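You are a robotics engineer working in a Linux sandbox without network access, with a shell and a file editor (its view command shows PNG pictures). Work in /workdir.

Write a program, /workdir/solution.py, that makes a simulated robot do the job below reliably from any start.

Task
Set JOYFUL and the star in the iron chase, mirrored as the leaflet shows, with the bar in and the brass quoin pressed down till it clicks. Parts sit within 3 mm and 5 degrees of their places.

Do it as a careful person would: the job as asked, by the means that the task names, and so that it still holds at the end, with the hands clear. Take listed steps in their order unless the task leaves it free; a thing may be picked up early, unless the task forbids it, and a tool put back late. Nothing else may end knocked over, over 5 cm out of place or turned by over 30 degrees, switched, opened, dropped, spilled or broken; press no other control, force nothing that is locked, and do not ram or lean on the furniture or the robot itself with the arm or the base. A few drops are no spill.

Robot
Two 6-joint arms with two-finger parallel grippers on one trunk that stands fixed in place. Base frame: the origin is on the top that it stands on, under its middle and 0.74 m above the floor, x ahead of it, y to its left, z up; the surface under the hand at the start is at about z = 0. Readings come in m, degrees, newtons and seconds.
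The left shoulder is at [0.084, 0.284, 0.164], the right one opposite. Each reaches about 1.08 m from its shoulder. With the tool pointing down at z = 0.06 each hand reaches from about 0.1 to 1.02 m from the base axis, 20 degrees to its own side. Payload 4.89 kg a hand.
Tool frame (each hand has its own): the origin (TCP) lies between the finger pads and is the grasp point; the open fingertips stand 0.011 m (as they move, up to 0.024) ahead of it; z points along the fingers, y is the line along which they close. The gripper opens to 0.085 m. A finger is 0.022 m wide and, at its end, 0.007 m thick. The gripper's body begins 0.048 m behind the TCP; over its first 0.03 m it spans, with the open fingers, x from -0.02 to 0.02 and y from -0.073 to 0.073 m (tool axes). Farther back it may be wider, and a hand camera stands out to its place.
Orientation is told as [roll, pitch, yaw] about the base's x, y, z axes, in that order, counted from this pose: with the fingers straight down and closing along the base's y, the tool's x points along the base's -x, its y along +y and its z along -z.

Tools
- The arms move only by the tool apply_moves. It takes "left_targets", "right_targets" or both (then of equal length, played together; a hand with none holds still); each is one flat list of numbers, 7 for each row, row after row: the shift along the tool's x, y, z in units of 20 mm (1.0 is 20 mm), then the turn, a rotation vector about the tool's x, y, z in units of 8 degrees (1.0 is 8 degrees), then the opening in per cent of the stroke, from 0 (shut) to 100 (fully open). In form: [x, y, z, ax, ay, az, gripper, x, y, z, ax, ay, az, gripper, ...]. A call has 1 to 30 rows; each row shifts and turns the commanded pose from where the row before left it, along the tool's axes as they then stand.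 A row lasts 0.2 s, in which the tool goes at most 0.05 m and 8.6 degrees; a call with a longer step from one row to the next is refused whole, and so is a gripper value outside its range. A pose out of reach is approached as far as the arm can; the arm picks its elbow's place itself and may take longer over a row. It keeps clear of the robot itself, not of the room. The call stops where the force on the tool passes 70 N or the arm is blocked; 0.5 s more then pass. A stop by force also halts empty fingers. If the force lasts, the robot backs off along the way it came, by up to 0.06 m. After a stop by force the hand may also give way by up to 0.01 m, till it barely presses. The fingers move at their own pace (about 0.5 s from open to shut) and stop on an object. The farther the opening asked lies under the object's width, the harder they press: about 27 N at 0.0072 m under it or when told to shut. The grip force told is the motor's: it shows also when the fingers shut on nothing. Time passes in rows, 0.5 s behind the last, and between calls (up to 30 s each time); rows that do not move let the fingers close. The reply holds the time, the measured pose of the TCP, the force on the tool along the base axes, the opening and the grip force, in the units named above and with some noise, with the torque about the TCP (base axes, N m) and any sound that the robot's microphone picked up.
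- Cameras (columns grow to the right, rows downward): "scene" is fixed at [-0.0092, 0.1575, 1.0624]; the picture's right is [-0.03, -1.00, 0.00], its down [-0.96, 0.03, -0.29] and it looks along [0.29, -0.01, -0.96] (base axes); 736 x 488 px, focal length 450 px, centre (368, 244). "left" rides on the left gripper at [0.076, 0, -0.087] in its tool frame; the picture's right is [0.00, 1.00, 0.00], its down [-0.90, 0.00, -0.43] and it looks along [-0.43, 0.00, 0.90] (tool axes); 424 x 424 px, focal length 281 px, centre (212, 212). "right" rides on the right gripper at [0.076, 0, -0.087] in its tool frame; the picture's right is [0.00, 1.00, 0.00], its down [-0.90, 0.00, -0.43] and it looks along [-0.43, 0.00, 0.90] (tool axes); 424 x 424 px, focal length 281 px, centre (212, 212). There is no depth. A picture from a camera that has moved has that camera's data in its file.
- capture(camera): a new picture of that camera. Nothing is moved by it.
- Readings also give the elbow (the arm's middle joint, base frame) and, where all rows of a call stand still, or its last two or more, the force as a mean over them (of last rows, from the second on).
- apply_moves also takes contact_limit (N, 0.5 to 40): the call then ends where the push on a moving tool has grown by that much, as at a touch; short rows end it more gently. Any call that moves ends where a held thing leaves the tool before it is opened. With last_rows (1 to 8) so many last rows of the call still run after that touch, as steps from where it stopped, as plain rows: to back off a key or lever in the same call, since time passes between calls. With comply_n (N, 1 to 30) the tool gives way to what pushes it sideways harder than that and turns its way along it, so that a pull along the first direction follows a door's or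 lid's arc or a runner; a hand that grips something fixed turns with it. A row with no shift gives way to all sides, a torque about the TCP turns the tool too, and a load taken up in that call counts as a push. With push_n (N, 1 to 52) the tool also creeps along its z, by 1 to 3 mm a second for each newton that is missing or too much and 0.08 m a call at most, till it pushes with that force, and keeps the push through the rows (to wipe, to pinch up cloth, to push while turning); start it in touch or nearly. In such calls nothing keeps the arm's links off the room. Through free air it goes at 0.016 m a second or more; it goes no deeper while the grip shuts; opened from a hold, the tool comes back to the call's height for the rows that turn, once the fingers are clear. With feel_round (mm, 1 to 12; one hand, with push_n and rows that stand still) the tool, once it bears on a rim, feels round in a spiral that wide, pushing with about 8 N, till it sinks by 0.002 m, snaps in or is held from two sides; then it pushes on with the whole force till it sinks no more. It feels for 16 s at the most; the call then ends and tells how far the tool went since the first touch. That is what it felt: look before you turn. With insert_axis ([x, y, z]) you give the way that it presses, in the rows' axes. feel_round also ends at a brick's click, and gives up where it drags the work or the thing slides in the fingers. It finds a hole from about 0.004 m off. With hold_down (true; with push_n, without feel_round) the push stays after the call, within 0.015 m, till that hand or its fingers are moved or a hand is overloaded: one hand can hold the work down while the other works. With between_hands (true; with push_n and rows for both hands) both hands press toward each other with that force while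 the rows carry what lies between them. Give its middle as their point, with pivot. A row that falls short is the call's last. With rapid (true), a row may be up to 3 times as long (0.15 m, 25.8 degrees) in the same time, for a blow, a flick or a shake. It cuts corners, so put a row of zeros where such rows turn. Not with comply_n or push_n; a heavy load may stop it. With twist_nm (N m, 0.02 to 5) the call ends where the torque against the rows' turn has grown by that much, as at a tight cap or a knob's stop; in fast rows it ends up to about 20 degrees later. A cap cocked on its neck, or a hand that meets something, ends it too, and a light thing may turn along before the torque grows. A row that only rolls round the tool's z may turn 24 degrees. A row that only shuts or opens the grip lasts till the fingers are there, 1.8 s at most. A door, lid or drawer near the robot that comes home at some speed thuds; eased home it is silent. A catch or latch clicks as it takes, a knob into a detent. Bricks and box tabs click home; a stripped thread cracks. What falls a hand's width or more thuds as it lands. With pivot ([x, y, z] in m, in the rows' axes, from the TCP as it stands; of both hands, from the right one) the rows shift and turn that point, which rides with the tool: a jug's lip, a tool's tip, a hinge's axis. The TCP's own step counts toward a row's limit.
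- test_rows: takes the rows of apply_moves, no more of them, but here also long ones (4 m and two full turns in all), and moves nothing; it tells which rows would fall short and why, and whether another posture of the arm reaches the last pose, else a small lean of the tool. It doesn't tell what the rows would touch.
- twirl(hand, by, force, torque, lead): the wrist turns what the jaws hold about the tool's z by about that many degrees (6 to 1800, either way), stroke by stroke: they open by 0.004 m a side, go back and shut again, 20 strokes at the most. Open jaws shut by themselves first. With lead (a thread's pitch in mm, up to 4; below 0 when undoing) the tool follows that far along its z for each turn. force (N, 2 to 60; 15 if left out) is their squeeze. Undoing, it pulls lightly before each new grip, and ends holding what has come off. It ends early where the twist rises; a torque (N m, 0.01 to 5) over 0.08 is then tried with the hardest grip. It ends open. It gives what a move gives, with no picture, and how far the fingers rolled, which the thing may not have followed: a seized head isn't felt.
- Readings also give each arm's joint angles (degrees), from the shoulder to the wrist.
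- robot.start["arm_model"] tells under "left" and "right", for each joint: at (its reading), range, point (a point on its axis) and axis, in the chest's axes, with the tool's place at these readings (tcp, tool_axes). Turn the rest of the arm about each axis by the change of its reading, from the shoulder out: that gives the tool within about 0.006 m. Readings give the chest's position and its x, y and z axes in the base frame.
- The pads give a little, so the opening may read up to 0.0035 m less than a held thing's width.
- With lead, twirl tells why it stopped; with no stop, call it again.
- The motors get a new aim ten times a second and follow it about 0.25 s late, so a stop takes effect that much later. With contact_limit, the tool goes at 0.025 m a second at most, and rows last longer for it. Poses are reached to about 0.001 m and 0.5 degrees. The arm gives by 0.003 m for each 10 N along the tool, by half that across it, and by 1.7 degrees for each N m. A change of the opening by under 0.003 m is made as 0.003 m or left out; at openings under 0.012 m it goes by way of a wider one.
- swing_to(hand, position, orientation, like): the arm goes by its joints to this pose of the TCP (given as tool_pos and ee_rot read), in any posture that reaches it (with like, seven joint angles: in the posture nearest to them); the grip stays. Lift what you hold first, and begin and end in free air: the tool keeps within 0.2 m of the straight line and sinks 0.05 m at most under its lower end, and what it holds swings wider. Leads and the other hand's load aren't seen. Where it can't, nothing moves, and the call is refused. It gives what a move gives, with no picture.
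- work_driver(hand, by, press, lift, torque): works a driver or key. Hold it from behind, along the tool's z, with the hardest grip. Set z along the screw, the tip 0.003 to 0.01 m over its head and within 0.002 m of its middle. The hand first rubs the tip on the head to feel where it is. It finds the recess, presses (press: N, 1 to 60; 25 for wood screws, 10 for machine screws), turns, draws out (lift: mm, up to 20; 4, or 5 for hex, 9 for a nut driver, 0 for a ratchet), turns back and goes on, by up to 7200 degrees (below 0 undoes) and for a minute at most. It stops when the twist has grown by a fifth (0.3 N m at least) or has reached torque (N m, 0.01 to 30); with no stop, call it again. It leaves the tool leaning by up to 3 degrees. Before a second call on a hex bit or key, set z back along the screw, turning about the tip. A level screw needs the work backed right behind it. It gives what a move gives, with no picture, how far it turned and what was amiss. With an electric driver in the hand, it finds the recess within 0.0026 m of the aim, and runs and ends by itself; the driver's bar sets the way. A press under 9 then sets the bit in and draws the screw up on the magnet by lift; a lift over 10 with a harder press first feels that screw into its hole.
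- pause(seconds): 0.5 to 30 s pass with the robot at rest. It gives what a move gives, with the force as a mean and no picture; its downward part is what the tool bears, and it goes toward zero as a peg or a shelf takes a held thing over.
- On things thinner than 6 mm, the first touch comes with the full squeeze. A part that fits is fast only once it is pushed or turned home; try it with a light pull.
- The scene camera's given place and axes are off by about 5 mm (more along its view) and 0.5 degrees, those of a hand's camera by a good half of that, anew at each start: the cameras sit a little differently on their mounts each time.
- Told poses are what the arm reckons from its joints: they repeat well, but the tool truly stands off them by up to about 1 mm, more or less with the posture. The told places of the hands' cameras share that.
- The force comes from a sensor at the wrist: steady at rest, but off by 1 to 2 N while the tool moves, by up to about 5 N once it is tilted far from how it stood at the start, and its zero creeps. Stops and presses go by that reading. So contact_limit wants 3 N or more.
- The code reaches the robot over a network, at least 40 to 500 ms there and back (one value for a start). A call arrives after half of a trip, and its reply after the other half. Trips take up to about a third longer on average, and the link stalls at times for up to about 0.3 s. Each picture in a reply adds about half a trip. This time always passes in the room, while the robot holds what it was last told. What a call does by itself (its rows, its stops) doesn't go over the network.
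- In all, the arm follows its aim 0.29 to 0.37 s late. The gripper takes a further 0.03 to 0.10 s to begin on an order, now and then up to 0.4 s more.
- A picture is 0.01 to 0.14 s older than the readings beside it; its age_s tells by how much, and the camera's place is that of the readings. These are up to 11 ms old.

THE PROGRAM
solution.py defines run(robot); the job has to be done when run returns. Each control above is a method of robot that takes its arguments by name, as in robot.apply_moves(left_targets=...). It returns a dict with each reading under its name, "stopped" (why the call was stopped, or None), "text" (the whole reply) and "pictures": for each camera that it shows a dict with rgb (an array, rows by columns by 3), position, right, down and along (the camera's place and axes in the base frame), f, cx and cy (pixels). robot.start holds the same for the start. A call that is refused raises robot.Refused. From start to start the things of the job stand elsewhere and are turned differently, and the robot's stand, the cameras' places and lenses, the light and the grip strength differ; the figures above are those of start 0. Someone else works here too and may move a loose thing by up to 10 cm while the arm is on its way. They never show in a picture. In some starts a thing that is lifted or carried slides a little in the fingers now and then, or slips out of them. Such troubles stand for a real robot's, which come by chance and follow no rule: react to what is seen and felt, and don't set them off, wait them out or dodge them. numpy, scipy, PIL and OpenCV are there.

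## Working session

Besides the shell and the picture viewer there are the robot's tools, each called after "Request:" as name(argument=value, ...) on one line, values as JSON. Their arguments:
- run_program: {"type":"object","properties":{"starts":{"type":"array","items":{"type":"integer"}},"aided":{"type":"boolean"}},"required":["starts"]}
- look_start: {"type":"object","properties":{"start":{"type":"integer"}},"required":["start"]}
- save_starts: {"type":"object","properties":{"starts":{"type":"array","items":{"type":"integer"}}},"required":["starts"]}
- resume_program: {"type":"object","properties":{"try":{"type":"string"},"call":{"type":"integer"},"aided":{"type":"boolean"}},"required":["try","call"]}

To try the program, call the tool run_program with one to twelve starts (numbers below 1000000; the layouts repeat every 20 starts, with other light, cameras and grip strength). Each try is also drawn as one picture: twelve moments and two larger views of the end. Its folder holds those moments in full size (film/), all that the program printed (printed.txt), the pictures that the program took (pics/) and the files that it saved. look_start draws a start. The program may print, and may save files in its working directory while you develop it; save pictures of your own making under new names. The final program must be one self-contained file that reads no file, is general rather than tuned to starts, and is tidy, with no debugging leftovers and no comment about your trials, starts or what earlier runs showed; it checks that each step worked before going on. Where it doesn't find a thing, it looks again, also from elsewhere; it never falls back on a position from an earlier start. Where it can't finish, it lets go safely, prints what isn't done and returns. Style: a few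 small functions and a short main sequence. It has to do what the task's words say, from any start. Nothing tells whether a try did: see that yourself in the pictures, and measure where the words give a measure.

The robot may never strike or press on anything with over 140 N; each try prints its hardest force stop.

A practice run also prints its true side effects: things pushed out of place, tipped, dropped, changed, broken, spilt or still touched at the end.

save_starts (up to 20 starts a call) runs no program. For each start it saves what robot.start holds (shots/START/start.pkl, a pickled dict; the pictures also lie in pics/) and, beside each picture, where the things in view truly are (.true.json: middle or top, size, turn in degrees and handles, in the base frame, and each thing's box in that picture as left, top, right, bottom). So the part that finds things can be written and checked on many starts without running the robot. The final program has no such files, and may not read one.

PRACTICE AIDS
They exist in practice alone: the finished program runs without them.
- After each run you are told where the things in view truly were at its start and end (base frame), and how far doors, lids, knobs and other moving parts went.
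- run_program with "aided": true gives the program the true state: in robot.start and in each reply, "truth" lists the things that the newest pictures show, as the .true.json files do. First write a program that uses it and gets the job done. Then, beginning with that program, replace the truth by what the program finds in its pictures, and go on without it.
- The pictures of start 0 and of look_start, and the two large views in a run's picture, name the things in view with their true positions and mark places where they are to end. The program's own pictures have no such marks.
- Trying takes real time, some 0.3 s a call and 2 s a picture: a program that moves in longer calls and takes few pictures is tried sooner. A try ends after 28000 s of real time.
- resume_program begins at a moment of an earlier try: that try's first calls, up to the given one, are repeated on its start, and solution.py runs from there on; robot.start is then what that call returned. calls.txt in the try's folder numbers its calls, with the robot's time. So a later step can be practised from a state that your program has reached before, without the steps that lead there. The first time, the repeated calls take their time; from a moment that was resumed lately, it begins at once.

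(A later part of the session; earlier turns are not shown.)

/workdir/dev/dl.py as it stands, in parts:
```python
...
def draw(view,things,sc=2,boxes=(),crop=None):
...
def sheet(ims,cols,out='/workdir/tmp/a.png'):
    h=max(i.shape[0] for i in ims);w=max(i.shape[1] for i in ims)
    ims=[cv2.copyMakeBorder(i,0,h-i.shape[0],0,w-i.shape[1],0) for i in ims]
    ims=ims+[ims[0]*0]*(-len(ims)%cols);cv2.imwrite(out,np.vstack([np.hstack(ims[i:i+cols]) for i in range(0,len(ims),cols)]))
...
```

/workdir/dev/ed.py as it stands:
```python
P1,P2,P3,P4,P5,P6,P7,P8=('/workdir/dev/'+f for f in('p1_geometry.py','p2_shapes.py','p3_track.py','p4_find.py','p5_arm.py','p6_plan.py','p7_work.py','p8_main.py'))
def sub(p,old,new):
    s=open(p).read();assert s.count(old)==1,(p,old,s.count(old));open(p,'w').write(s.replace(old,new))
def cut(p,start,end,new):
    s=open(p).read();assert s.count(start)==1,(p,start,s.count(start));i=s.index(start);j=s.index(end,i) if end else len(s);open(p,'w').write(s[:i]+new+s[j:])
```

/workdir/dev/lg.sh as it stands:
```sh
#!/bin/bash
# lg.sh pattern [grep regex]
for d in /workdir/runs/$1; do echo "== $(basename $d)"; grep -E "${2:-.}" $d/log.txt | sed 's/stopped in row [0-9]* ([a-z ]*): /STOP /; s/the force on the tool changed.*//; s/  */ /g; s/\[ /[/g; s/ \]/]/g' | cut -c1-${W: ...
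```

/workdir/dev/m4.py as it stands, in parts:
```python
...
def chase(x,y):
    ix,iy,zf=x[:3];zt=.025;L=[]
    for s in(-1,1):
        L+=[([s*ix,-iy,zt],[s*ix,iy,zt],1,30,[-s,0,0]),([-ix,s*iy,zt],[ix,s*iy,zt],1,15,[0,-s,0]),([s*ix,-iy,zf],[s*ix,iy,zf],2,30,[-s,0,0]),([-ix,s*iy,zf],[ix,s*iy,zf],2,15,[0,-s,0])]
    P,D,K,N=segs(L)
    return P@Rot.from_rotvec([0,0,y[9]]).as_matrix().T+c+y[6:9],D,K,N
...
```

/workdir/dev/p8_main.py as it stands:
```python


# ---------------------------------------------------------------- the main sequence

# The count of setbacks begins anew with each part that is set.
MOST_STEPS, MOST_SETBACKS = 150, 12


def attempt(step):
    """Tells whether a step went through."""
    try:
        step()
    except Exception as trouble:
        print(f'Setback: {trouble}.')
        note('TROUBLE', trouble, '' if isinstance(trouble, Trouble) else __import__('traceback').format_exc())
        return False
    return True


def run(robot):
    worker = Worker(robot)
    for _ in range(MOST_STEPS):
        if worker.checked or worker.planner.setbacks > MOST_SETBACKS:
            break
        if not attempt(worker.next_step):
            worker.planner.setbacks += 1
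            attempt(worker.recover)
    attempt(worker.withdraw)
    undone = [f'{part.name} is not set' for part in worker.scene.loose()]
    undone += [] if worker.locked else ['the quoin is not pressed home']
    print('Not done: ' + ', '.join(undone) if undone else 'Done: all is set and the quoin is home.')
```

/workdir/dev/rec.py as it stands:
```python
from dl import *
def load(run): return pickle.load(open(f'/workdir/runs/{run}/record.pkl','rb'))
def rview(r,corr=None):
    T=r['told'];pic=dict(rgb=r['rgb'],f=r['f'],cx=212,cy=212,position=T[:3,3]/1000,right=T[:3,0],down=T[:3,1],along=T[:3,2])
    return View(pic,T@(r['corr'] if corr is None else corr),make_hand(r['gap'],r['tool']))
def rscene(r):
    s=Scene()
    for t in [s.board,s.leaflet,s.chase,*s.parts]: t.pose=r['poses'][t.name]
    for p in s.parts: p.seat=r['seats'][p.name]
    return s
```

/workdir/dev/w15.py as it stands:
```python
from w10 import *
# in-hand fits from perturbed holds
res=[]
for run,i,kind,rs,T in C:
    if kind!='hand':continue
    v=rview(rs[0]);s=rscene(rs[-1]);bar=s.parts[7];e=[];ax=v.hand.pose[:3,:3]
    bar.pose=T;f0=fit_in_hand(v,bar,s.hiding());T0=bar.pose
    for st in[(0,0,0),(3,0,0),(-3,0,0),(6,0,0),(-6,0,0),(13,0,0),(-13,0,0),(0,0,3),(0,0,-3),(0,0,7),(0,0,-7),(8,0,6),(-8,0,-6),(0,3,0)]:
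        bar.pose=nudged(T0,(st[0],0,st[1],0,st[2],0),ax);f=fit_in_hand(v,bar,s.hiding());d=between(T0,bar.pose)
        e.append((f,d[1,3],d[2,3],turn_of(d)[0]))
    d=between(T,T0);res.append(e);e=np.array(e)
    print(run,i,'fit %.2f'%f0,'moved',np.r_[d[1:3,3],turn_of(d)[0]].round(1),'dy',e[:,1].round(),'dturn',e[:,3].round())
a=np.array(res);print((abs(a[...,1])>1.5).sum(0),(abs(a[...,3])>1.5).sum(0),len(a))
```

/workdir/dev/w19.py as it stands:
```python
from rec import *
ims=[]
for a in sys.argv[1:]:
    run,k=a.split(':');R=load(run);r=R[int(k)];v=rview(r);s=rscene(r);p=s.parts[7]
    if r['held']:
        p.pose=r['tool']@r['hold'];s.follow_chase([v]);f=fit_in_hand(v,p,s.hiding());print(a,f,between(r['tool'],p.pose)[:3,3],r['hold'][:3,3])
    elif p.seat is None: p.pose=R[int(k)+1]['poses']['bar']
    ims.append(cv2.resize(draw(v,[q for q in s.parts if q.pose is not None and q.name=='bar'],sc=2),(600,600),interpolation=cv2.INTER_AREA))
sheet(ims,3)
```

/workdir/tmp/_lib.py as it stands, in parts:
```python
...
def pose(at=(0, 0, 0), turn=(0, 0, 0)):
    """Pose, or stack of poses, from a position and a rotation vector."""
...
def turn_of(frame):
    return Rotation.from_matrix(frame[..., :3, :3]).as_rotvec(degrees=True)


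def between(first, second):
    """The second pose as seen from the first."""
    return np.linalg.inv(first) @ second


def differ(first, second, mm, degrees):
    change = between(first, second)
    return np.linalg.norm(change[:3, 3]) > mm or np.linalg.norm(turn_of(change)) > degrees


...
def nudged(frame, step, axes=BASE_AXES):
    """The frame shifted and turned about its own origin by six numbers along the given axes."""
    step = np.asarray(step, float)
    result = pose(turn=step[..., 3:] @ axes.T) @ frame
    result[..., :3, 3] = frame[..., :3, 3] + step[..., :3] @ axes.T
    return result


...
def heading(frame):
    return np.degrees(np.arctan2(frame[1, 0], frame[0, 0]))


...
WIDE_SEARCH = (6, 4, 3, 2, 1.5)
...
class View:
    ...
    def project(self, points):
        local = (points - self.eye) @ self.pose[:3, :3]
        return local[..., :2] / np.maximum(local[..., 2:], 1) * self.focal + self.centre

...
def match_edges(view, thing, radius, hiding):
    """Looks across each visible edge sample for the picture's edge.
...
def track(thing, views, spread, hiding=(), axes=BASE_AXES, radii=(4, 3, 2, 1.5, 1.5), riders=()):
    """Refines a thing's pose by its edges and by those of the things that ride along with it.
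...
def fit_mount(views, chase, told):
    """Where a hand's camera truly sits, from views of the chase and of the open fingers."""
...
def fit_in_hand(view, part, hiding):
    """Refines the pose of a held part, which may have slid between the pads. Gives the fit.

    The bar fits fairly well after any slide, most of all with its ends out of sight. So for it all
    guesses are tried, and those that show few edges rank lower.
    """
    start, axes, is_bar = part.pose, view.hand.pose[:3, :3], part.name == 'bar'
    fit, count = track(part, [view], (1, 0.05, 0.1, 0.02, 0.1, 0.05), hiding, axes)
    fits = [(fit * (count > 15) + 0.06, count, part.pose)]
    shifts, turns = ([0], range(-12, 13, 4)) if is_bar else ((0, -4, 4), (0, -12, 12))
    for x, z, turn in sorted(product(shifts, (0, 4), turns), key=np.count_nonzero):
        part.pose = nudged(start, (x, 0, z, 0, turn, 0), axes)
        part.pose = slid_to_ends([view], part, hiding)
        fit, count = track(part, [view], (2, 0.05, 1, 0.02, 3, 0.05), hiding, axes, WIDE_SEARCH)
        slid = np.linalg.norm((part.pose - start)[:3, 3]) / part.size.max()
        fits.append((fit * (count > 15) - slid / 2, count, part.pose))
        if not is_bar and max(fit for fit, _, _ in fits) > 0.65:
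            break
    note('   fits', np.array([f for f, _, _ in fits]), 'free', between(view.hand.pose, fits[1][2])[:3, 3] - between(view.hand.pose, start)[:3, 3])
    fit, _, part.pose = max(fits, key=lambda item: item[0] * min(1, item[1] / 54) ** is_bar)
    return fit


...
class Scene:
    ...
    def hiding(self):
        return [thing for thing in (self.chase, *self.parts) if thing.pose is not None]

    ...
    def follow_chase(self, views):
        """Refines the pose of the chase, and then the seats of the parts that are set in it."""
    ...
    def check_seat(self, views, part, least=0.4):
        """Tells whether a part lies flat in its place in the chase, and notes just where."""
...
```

View /workdir/tmp/a.png

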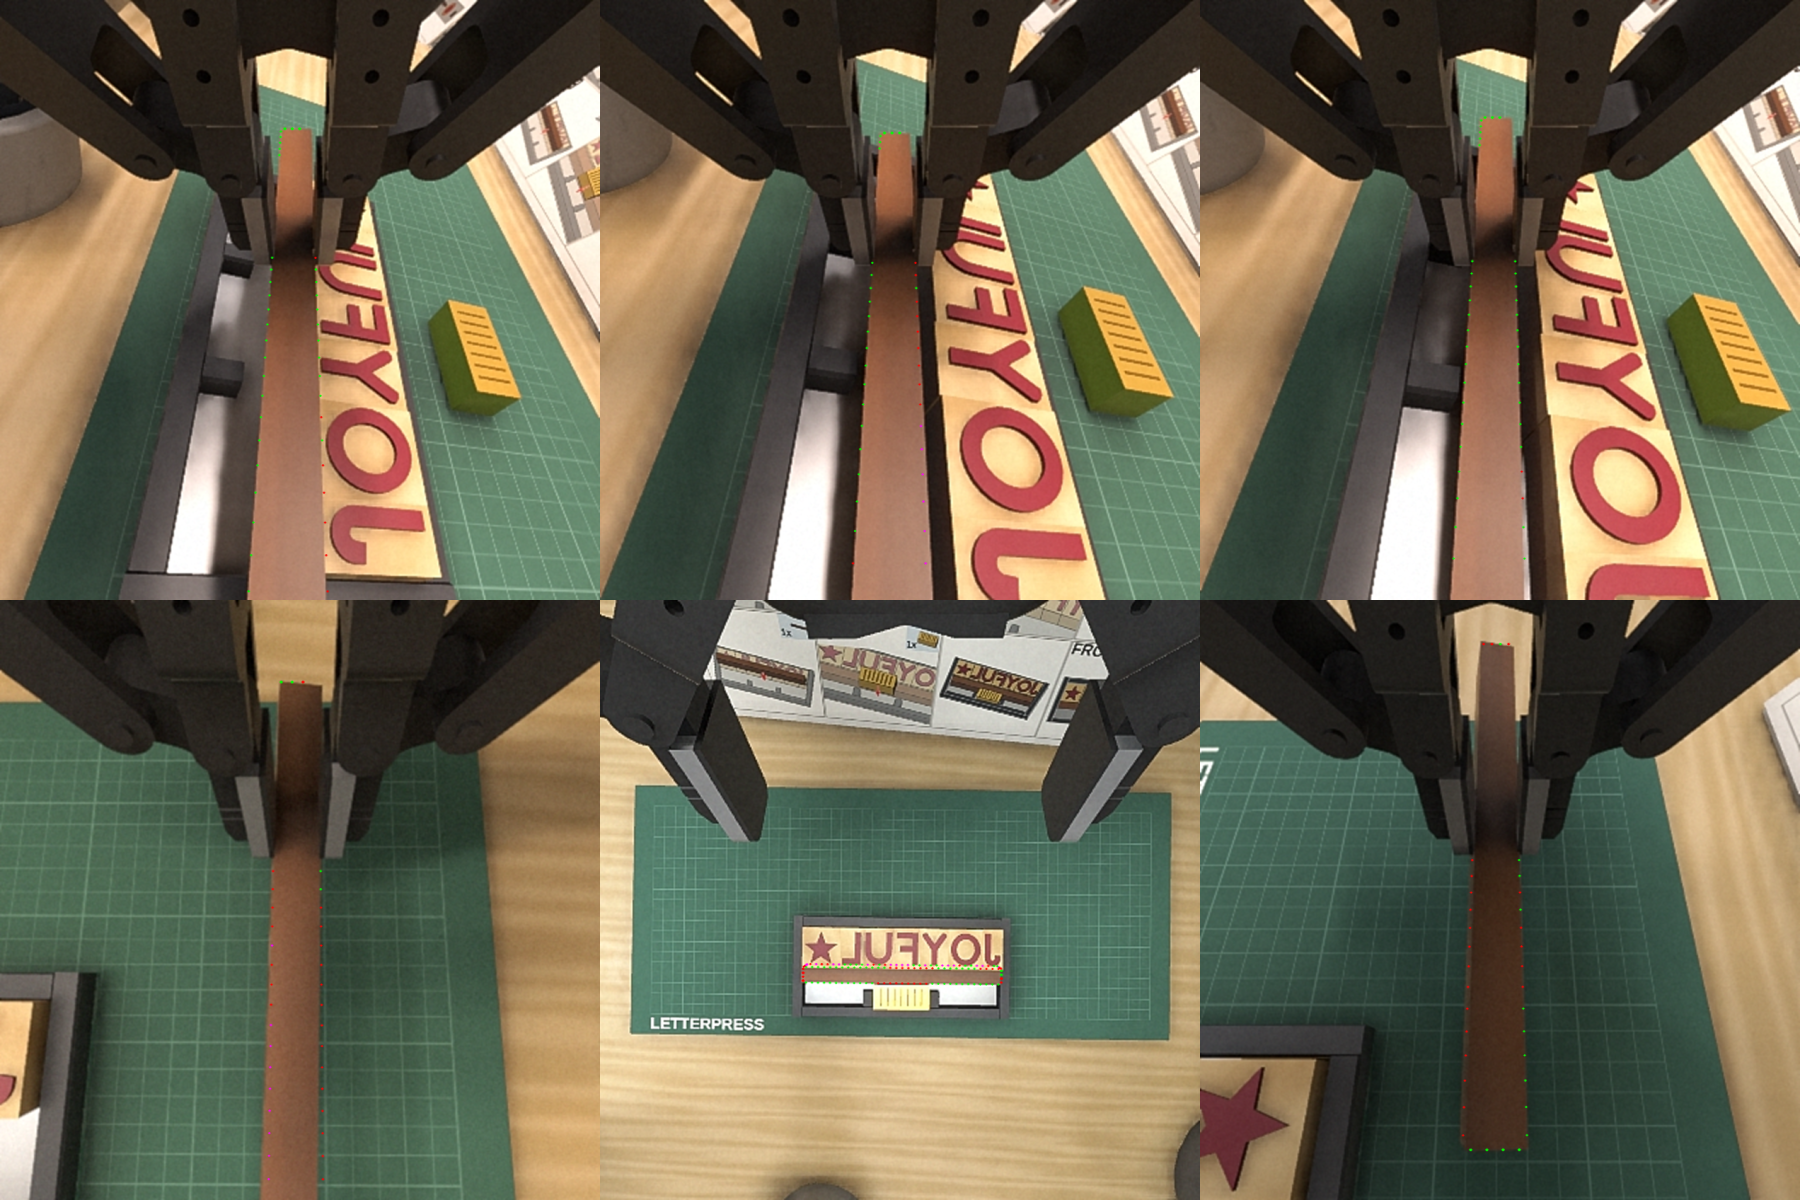

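```bash
cd /workdir/dev; export OMP_NUM_THREADS=1; cat > e5.py <<'E'
from ed import *
sub(P3,"""    shifts, turns = ([0], range(-12, 13, 4)) if is_bar else ((0, -4, 4), (0, -12, 12))
""","""    shifts, turns = ([0], range(-12, 13, 4)) if is_bar else ((0, -4, 4), (0, -12, 12))
    spread = (2, 0.15, 1, 0.02, 3, 0.3) if is_bar else (2, 0.05, 1, 0.02, 3, 0.05)
""")
sub(P3,"track(part, [view], (2, 0.05, 1, 0.02, 3, 0.05), hiding, axes, WIDE_SEARCH)","track(part, [view], spread, hiding, axes, WIDE_SEARCH)")
sub(P3,"""        slid = np.linalg.norm((part.pose - start)[:3, 3]) / part.size.max()
        fits.append((fit * (count > 15) - slid / 2, count, part.pose))
""","""        slid = np.linalg.norm(between(start, part.pose)[:3, 3] / part.size)
        fits.append((fit * (count > 15) - 0.4 * slid, count, part.pose))
""")
E
python e5.py; python w19.py 033_start306:44 033_start305:51 033_start303:45; (python w15.py | sed 's/  */ /g; s/\. / /g; s/-0 /0 /g' | grep -E "dy \[[^]]*[2-9]|^\[|fit 0\.[0-7]|moved \[[^]]*[1-9]\." | cut -c1-130) &
cat > w20.py <<'E'
from rec import *
# old against new in-hand fit on all recorded block and quoin looks
n=0;F=[]
for d in sorted(glob.glob('/workdir/runs/03[01]_*/record.pkl')):
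    R=pickle.load(open(d,'rb'))
    for i,r in enumerate(R[:-1]):
        x=R[i+1]
        if r['tag']=='measure' and r['held']!='bar' and x['held']==r['held']:
            v=rview(r);s=rscene(x);p=[p for p in s.parts if p.name==r['held']][0];p.pose=r['tool']@r['hold']
            f=fit_in_hand(v,p,s.hiding());n+=1;F.append(f)
            if differ(p.pose,r['tool']@x['hold'],.5,1):print(d.split('/')[-2],i,p.name,f,between(r['tool']@x['hold'],p.pose)[:3,3])
print(n,np.percentile(F,[0,2,10,50]))
E
python w20.py; wait
```

```text
033_start306:44 0.9144375802563613 [11.92  0.13 26.66] [ 2.46  0.   28.6 ]
033_start305:51 0.3279769406814087 [38.81  0.01 37.33] [38.22  0.   37.32]
033_start303:45 0.5620545866640493 [-0.18 -0.01 23.68] [ 0.1  0.  25.5]
030_start115 17 O 0.7129770169007581 [-0.   -0.15 -1.23]
030_start116 25 F 0.6852099299250882 [-0.    0.21  0.24]
030_start118 46 quoin 0.9306258232854379 [-0.46  0.   -0.78]
031_start213 13 J 0.742423484770687 [-0.01 -0.84  0.99]
196 [0.4  0.68 0.73 0.82]
028_start46 74 fit 0.99 moved [ 0 0 -0.] dy [ 0 0 0 1 -2 -3 0 -2 -7 -2 -7 -1 -1 -2.] dturn [0 0 0 0 0 0 0 0 1 0 1 0 0 0.]
028_start50 68 fit 0.81 moved [ 0.8 -4.5 -3 ] dy [0 0 0 0 0 0 0 0 0 0 0 0 0 0.] dturn [ 0 0 0 0 0 0 0 0 0 0 0 0 0 -1.]
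028_start51 72 fit 0.91 moved [0.1 0.9 0 ] dy [ 0 0 0 0 0 0 0 -2 0 -2 0 0 -1 -2.] dturn [0 0 0 0 0 0 0 1 0 1 0 1 3 1.]
029_start102 41 fit 0.97 moved [ 0 -0.1 0.1] dy [0 0 0 0 0 0 0 0 0 0 0 0 0 3.] dturn [ 0 0 0 0 0 0 0 0 0 0 0 0 0 -2.]
029_start103 75 fit 0.99 moved [0 0.1 -0.1] dy [ 0 0 0 0 0 0 0 0 0 0 0 0 3 0.] dturn [0 0 0 0 0 0 0 0 0 0 0 -1 -1 3.]
029_start106 45 fit 1.02 moved [ 0.2 0.1 0 ] dy [ 0 0 -1 1 -2 -4 -2 0 0 0 0 1 -2 -1.] dturn [0 0 0 0 0 1 0 0 0 0 0 0 0 0.]
030_start112 41 fit 0.92 moved [ 0.1 -0.8 1.7] dy [ 0 0 0 0 0 0 0 0 0 0 0 0 0 0.] dturn [0 0 0 0 0 0 -1 0 0 0 0 0 -1 -1.]
030_start113 66 fit 1.04 moved [0 0 0.] dy [0 0 0 0 0 0 0 0 0 -3 0 0 0 -3.] dturn [ 0 0 0 0 0 0 0 0 0 1 0 0 0 2.]
030_start116 41 fit 0.98 moved [0 0 0.] dy [ 0 0 0 0 0 0 0 0 0 0 0 0 -3 -2.] dturn [ 0 0 0 0 0 0 0 0 0 0 0 1 1 1.]
030_start131 59 fit 0.94 moved [-0.1 0.8 -0.2] dy [ 0 0 0 0 0 0 0 0 0 0 0 0 0 4.] dturn [ 0 0 0 0 0 0 0 0 0 0 0 0 0 -2.]
031_start200 47 fit 0.96 moved [ 0.1 0.6 0 ] dy [ 0 0 0 0 0 0 0 0 0 -3 0 0 0 -0.] dturn [0 0 0 0 0 0 0 0 0 1 0 1 0 1.]
031_start203 54 fit 0.89 moved [2.8 0.4 0 ] dy [ 0 0 0 0 0 0 0 0 0 0 0 0 0 -0.] dturn [0 0 0 0 0 0 0 0 0 0 0 0 0 0.]
031_start211 54 fit 0.92 moved [ 0.1 0.8 0 ] dy [ 0 0 0 0 0 0 0 0 0 0 0 0 0 -2.] dturn [0 0 0 0 0 0 0 0 0 0 0 0 0 1.]
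031_start215 45 fit 0.94 moved [0 0.9 -1.2] dy [0 0 0 0 0 0 0 0 0 0 0 0 0 0.] dturn [ 0 0 0 0 0 0 0 0 0 0 0 0 0 -0.]
[0 0 0 0 2 2 1 2 1 4 1 0 3 7] [ 0 0 0 0 0 0 0 1 0 1 0 1 1 10] 42
```

```bash
cd /workdir/dev; export OMP_NUM_THREADS=1; sed -i 's/ims.append(cv2.resize(draw(v,\(.*\),sc=2),(600,600),interpolation=cv2.INTER_AREA))/ims.append(draw(v,\1,sc=3)[:,436:836])/; s/sheet(ims,3)/sheet(ims,4)/' w19.py; python w19.py 033_start305:51 033_start303:45 028_start50:68; W=170 ./lg.sh '033_start303' | awk '$1>=425 && $1<=478' | grep -v "steer\|align";  W=170 ./lg.sh '033_start305' | awk '$1>=560 && $1<=590' | grep -v "steer\|align"; W=170 ./lg.sh '028_start50' | grep -A12 'LOOK 67'
```

```text
033_start305:51 0.3279769406814087 [38.81  0.01 37.33] [38.22  0.   37.32]
033_start303:45 0.5620545866640493 [-0.18 -0.01 23.68] [ 0.1  0.  25.5]
028_start50:68 0.80470540134917 [-0.38 -0.21 29.93] [-0.05  0.   25.6 ]
 429 drag bar None False
 443 LOOK 44 pick
 443 found bar 0.91 [394. -59. 15.] 7/20 False
 443 pick bar rolls 0 right hold [-0. 0. 24.4] lean 2 open 33 moved [-0.18 -0.06 0.1] [0.16 0.25 -0.27]
 447 gap 15.299999999999999 19.31205927086476
 455 LOOK 45 measure
 456 fits [0.48 0.53 0.44 0.52 0.3 0.54 0.25 0.13 0.22 0.18 0.2 0.46 0.14 0.12 0.05] free [-0.2 -0.02 -1.13]
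 456 in hand bar fit 0.53 moved [-0.2 -0.02 -1.13] [-0. 1.15 -0.03]
 461 SHORT [0.12 1.76 -2.21] [-0.5 0.2 0.7] STOP 
 469 LOOK 46 pick
 469 found bar 1.01 [304. 85. 18.] 0/0 False
 469 pick bar rolls 0 right hold [-0. 0. 28.4] lean 0 open 28 moved [-1.5 0.24 0.02] [0.02 0. -0.01]
 474 gap 14.0 14.0
 476 GREMLIN blind -13
 568 LOOK 50 pick
 568 found bar 1.03 [259. 23. 31.] 0/6 False
 568 pick bar rolls 0 right hold [38.64 0. 37.07] lean 12 open 39 moved [-0.05 -0.46 -0.07] [0.71 -2.64 0.09]
 573 gap 14.7 24.89629320806689
 585 LOOK 51 measure
 585 fits [0.33 0.06 0.06 0.04 0.05 0.17 0.24 0.24 0.06 0.1 0.07 0.07 0.08 0.11 0.14] free [54.85 0.01 14.4]
 585 in hand bar fit 0.33 moved [0.58 0.01 0.01] [0. 0.01 -0.]
 585 TROUBLE bar cannot be made out in the fingers 
 967 LOOK 67 pick
 967 found bar 0.80 [316. 4. 17.] -90/0 False
 967 pick bar rolls 0 right hold [-0. 0. 26.4] lean 0 open 28 moved [0.92 -0.26 -0.] [-0. -0. -0.5]
 973 gap 14.1 14.0
 984 LOOK 68 measure
 985 chase fit 0.86 312 [264.83 -175.32 13.53] -0.03 moved [-0.19 0.12 0.]
 985 fits [0.83 0.74] free [-1.11 -0. 0.09]
 985 in hand bar fit 0.83 moved [-1.08 -0.01 -0.] [-0. 0.01 -0.02]
 986 steer [-13.42 0. 37.72] err [0.01 0.5 -0.2] [0.09 0.01 0.08] F [-0.3 0.7 0.1]
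 989 sink 26.7 [-13.22 0.9 27.13] F [0.1 0.3 0.2]
 991 LOOK 69 measure
 991 chase fit 0.81 302 [264.99 -174.98 13.53] -0.05 moved [0.15 0.34 0.]
 991 fits [0.63 0.22 0.25 0.17 0.57 0.15 0.12 0.17 0.06 0.26 0.14 0.33 0.34 0.08 0.42 0.23 0.06 0.26 0.15] free [-0.52 -0.02 -0.68]
```

View /workdir/tmp/a.png

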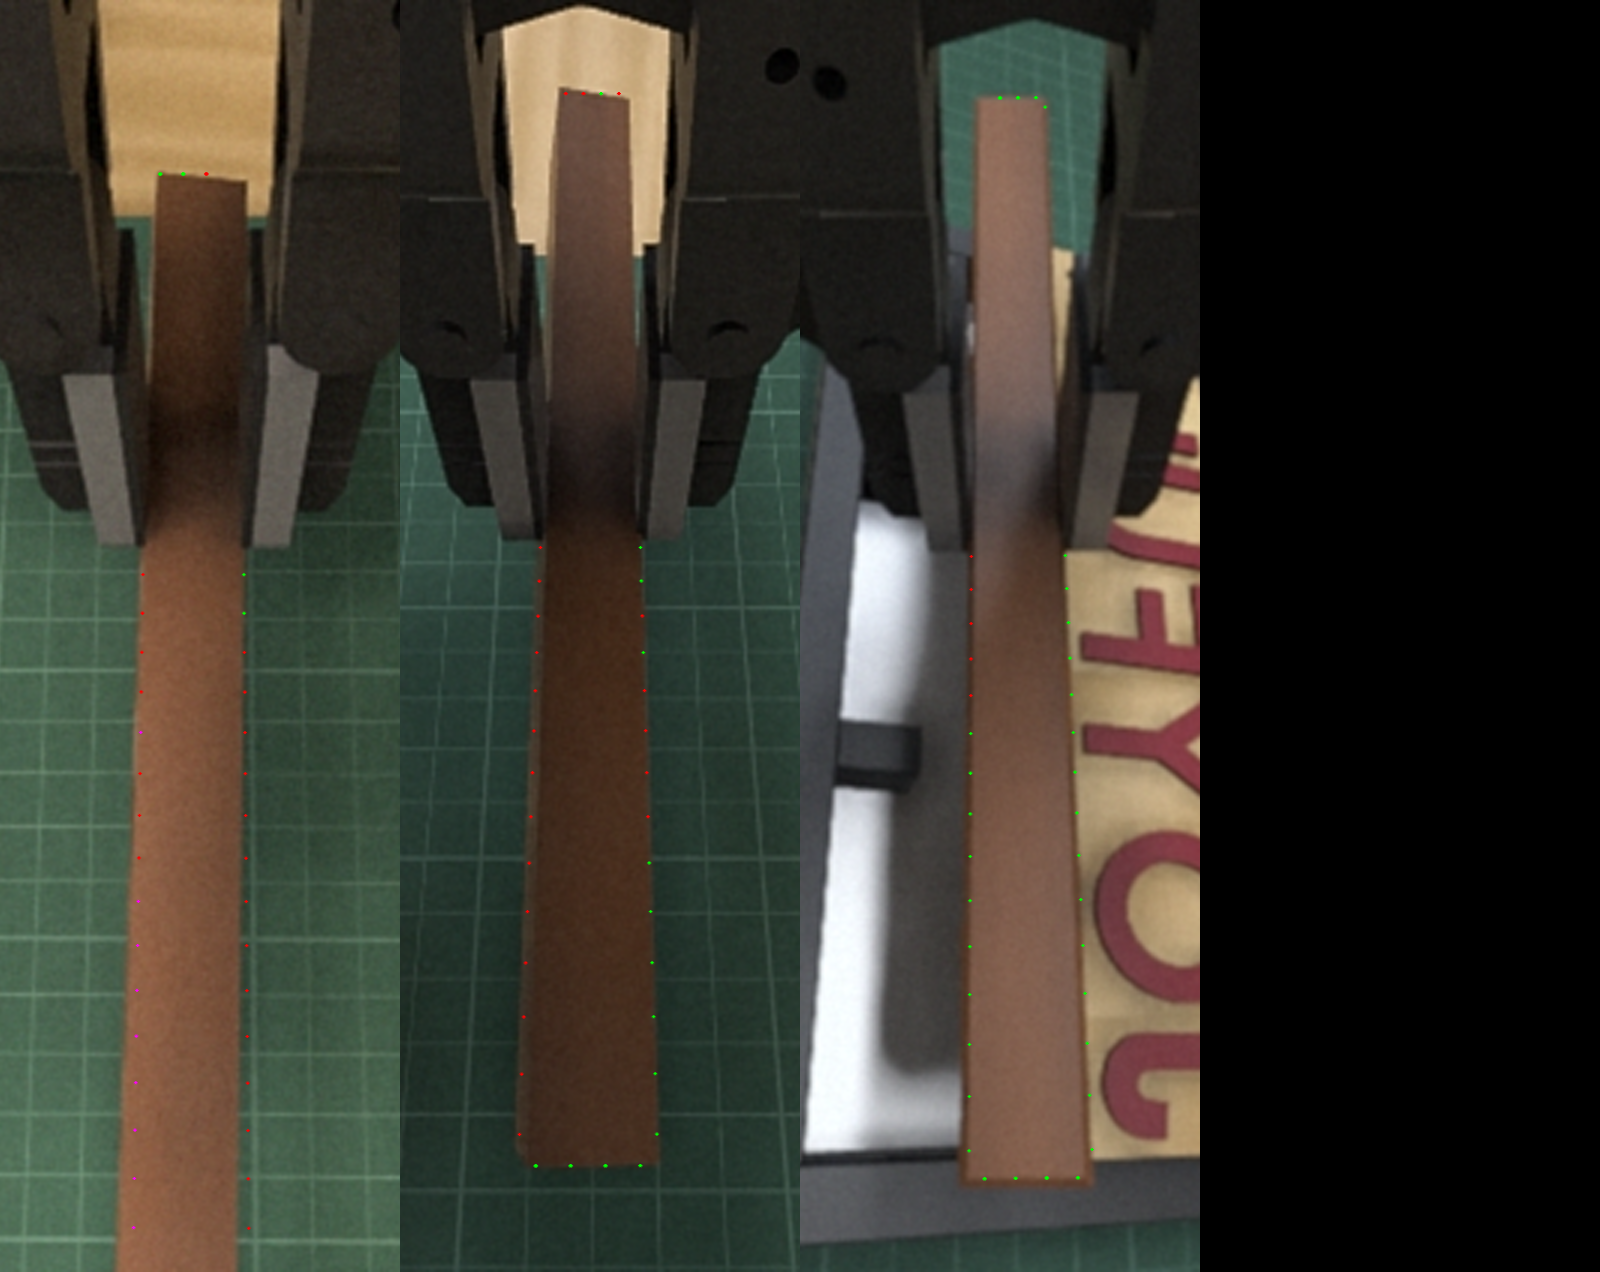

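```bash
cd /workdir/dev; export OMP_NUM_THREADS=1; cat > e5.py <<'E'
from ed import *
cut(P3,"    shifts, turns = ([0]","        part.pose = nudged(start, (x, 0, z",'''    guesses, spread = product((0, -4, 4), (0, 4), (0, -12, 12)), (2, 0.05, 1, 0.02, 3, 0.05)
    if is_bar:
        guesses, spread = product([0], [0], range(-12, 13, 4)), (2, 0.1, 0.7, 0.02, 3, 0.15)
    for x, z, turn in sorted(guesses, key=np.count_nonzero):
''')
E
python e5.py; python w19.py 033_start306:44 033_start306:46 033_start306:47 028_start50:68; python w15.py | sed 's/  */ /g; s/\. / /g; s/-0 /0 /g' | grep -E "dy \[[^]]*[2-9]|^\[|fit 0\.[0-7]|moved \[[^]]*[1-9]\." | cut -c1-130
```

```text
033_start306:44 0.9066614794257725 [18.47  0.08 23.37] [ 2.46  0.   28.6 ]
033_start306:46 0.9338695276876107 [16.32 -0.12 23.33] [13.38  0.06 24.54]
033_start306:47 0.9372285952195017 [16.77  0.06 23.78] [19.52  0.03 24.54]
028_start50:68 0.8676334459340616 [-1.15  0.01 25.7 ] [-0.05  0.   25.6 ]
028_start46 74 fit 0.99 moved [ 0 0 -0.] dy [ 0 0 0 1 -11 -1 -9 -2 -6 -2 -6 1 -2 -0.] dturn [0 0 0 0 2 0 1 0 1 0 1 0 0 0.]
028_start51 72 fit 0.91 moved [0.1 0.8 0.1] dy [ 0 0 0 0 0 0 0 -2 0 -2 0 4 -2 -1.] dturn [0 0 0 0 0 0 0 0 0 0 0 -1 1 2.]
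029_start100 45 fit 0.96 moved [0 0 -0.] dy [0 0 0 0 0 -2 0 0 0 0 0 0 0 0.] dturn [0 0 0 0 0 0 1 0 0 0 0 0 1 0.]
029_start106 45 fit 1.02 moved [ 0.2 0.1 0 ] dy [ 0 0 -1 -2 -3 -2 2 0 0 0 0 -3 -4 -0.] dturn [0 0 0 0 0 1 3 0 0 0 0 0 0 -0.]
030_start112 41 fit 0.91 moved [ 0.1 -0.6 1.8] dy [ 0 0 0 0 0 0 0 0 0 0 0 0 0 0.] dturn [0 0 0 0 -1 -1 0 0 0 0 0 0 -1 -1.]
030_start116 41 fit 0.98 moved [0 0 0.] dy [ 0 0 0 0 0 0 0 0 0 0 0 -3 -2 -1.] dturn [ 0 0 0 0 0 0 0 0 0 0 0 1 1 2.]
031_start200 47 fit 0.96 moved [0.1 0.5 0.1] dy [ 0 0 0 0 0 0 0 0 0 0 0 -3 0 -0.] dturn [0 0 0 0 0 0 0 0 0 0 0 1 0 2.]
031_start203 54 fit 0.89 moved [2.8 0.3 0.1] dy [ 0 0 0 0 0 0 0 0 0 0 0 0 0 -0.] dturn [0 0 0 0 0 0 0 0 0 0 0 0 0 2.]
031_start214 46 fit 0.83 moved [ 0 0.6 -1.1] dy [ 0 0 0 0 0 0 0 0 0 0 0 0 0 1.] dturn [ 0 0 0 0 0 0 0 0 0 0 0 2 0 -2.]
031_start215 45 fit 0.94 moved [ 0 0.8 -1.3] dy [0 0 0 0 0 0 0 0 0 0 0 0 0 0.] dturn [ 0 0 0 0 0 0 0 0 0 0 0 0 0 -1.]
[0 0 0 1 2 2 2 2 1 2 1 4 4 0] [ 0 0 0 0 1 0 1 1 0 0 0 1 1 26] 42
```

```bash
cd /workdir/dev; export OMP_NUM_THREADS=1; cat > w21.py <<'E'
from rec import *
R=load(sys.argv[1]);k=int(sys.argv[2]);rs=R[k:k+3];V=[rview(r) for r in rs];s=rscene(rs[-1]);bar=s.parts[7]
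L.note=print
s.follow_chase(V);s.check_seat(V,bar)
ims=[]
for v in V:
    P,n,off,w=match_edges(v,bar,1.5,[v.hand]+s.hiding());print(len(P),(np.minimum(3*w,1)*np.exp(-(off/.9)**2)).mean())
    c=((424-v.project(bar.pose[:3,3]))*7).astype(int);im=draw(v,s.hiding(),sc=7);ims.append(im[c[1]-200:c[1]+150,max(0,c[0]-650):c[0]+650])
sheet(ims,1)
E
python w21.py 033_start311 69; W=170 ./lg.sh '033_start311' 'mount|SEAT' | tail -14;  W=170 ./lg.sh '033_start311' 'mount'
```

```text
chase fit 0.55 1737 [264.54 -73.13  13.51] -0.43
SEAT bar fit 0.48 score 0.48 151 [-0.11  0.31  0.  ] free 0.58 [0.43 0.68 2.11] 0.8
51 0.24181690149010732
48 0.8566154813727825
52 0.3730359634925222
 823 SEAT U fit 0.56 score 0.56 162 [0.32 0.73 0.] free 0.59 [0.91 0.51 1.76] 3.2
 823 SEAT L fit 0.59 score 0.59 107 [0.8 1.09 0.] free 0.59 [1.14 0.93 1.92] 0.5
 823 SEAT star fit 0.60 score 0.60 161 [0.15 0.24 0.] free 0.65 [0.39 0.59 1.93] 2.5
 823 SEAT bar fit 0.48 score 0.48 151 [-0.11 0.31 0.] free 0.58 [0.43 0.68 2.11] 0.8
 823 SEAT quoin fit 0.57 score 0.57 164 [0.21 0.4 2.37] free 0.58 [0.05 0.7 2.61] 1.6
 824 SEAT J fit 0.66 score 0.66 130 [0.31 0.27 0.] free 0.67 [0.63 0.32 1.62] 2.0
 824 SEAT O fit 0.60 score 0.60 185 [0.13 0.56 -0.] free 0.54 [0.75 0.16 1.6] 3.6
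 824 SEAT Y fit 0.64 score 0.64 129 [-0.01 0.75 0.] free 0.58 [0.03 0.42 1.05] 2.9
 824 SEAT F fit 0.56 score 0.56 123 [0.15 0.51 0.] free 0.53 [0.57 2.25 2.41] 2.5
 824 SEAT U fit 0.56 score 0.56 163 [0.32 0.75 0.] free 0.59 [0.91 0.52 1.75] 3.2
 824 SEAT L fit 0.57 score 0.57 101 [0.78 0.92 0.] free 0.60 [1.25 0.93 1.92] 0.5
 824 SEAT star fit 0.60 score 0.60 161 [0.15 0.24 0.] free 0.65 [0.39 0.59 1.93] 2.5
 824 SEAT bar fit 0.48 score 0.48 151 [-0.11 0.31 0.] free 0.58 [0.42 0.68 2.1] 0.7
 824 SEAT quoin fit 0.57 score 0.57 164 [0.21 0.4 2.37] free 0.58 [0.05 0.7 2.61] 1.6
== 033_start311
 25 mount left 0.9724061810154525 [264.85 -74.94 13.39] 0.03159127289427687
 41 mount right 0.8279569892473119 [264.92 -74.17 13.14] -0.28888328944105374
```

```bash
cd /workdir/dev; export OMP_NUM_THREADS=1; grep -h " mount " ../runs/0{29,30,31,33}_*/log.txt | awk '{printf "%.2f ",$4}' | tr ' ' '\n' | sort | uniq -c | tr '\n' ';'; echo; grep " mount " ../runs/0{28,29,30,31,33}_*/log.txt | awk '$5<0.92' | cut -c1-150; cat > w22.py <<'E'
from rec import *
R=load(sys.argv[1]);side=sys.argv[2]
rs=[r for r in R if r['tag']=='measure_camera' and r['side']==side][:4]
V=[rview(r) for r in rs];s=rscene(rs[0]);told=between(rs[0]['tool'],rs[0]['told']);m=told
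for _ in range(3):
    m,q=fit_mount(V,s.chase,m);d=between(told,m);print(q,d[:3,3],turn_of(d),s.chase.pose[:3,3],heading(s.chase.pose))
    if _==0:sheet([draw(v,[s.chase,v.hand],sc=2) for v in V],2)
E
python w22.py 033_start311 right
```

```text
      1 0.83;      1 0.87;      1 0.88;      2 0.89;      2 0.90;      2 0.91;      5 0.92;      4 0.93;     14 0.94;     12 0.95;     19 0.96;     16 0.97;      7 0.98;      6 0.99;
../runs/028_start49/log.txt:  46 mount left 0.553125 [ 263.16 -121.42   13.64] -0.01333857615973399
../runs/028_start49/log.txt:  93 mount right 0.61875 [ 271.34 -124.22   15.06] -0.36104274262929054
../runs/029_start101/log.txt:  36 mount right 0.9043478260869565 [ 215.37 -124.19   14.13] 0.08200227582524551
../runs/029_start102/log.txt:  33 mount right 0.8990332975295381 [264.62 -25.05  12.93] 0.0006733814510186042
../runs/030_start112/log.txt:  40 mount right 0.8661504424778761 [ 265.47 -124.55   14.3 ] -0.009898220694216895
../runs/030_start117/log.txt:  44 mount right 0.9088785046728972 [265.16 -74.9   13.39] 0.0605607744389307
../runs/030_start123/log.txt:  24 mount left 0.8919753086419753 [215.03 -75.1   13.87] -0.00390482049412267
../runs/031_start203/log.txt:  47 mount right 0.9126794258373205 [214.99 -75.08  13.33] 0.012324786830037146
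../runs/031_start206/log.txt:  26 mount left 0.9198782961460447 [164.48 -75.45  13.96] -0.05790171687115712
../runs/031_start218/log.txt:  26 mount left 0.8763102725366876 [215.31 -25.24  13.63] 0.014539544652570768
../runs/031_start218/log.txt:  43 mount right 0.890625 [214.39 -25.23  13.65] -0.10043702953332169
../runs/033_start311/log.txt:  41 mount right 0.8279569892473119 [264.92 -74.17  13.14] -0.28888328944105374
0.8279569892473119 [ 0.42  2.97 -0.51] [ 0.16  0.43 -0.11] [264.92 -74.17  13.14] -0.28888328944107955
0.8196544276457883 [ 0.2   3.09 -0.54] [ 0.22  0.52 -0.14] [264.84 -74.19  12.92] -0.2700762573547036
0.8162162162162162 [ 0.16  3.12 -0.55] [ 0.23  0.53 -0.14] [264.82 -74.2   12.87] -0.26537998186273165
```

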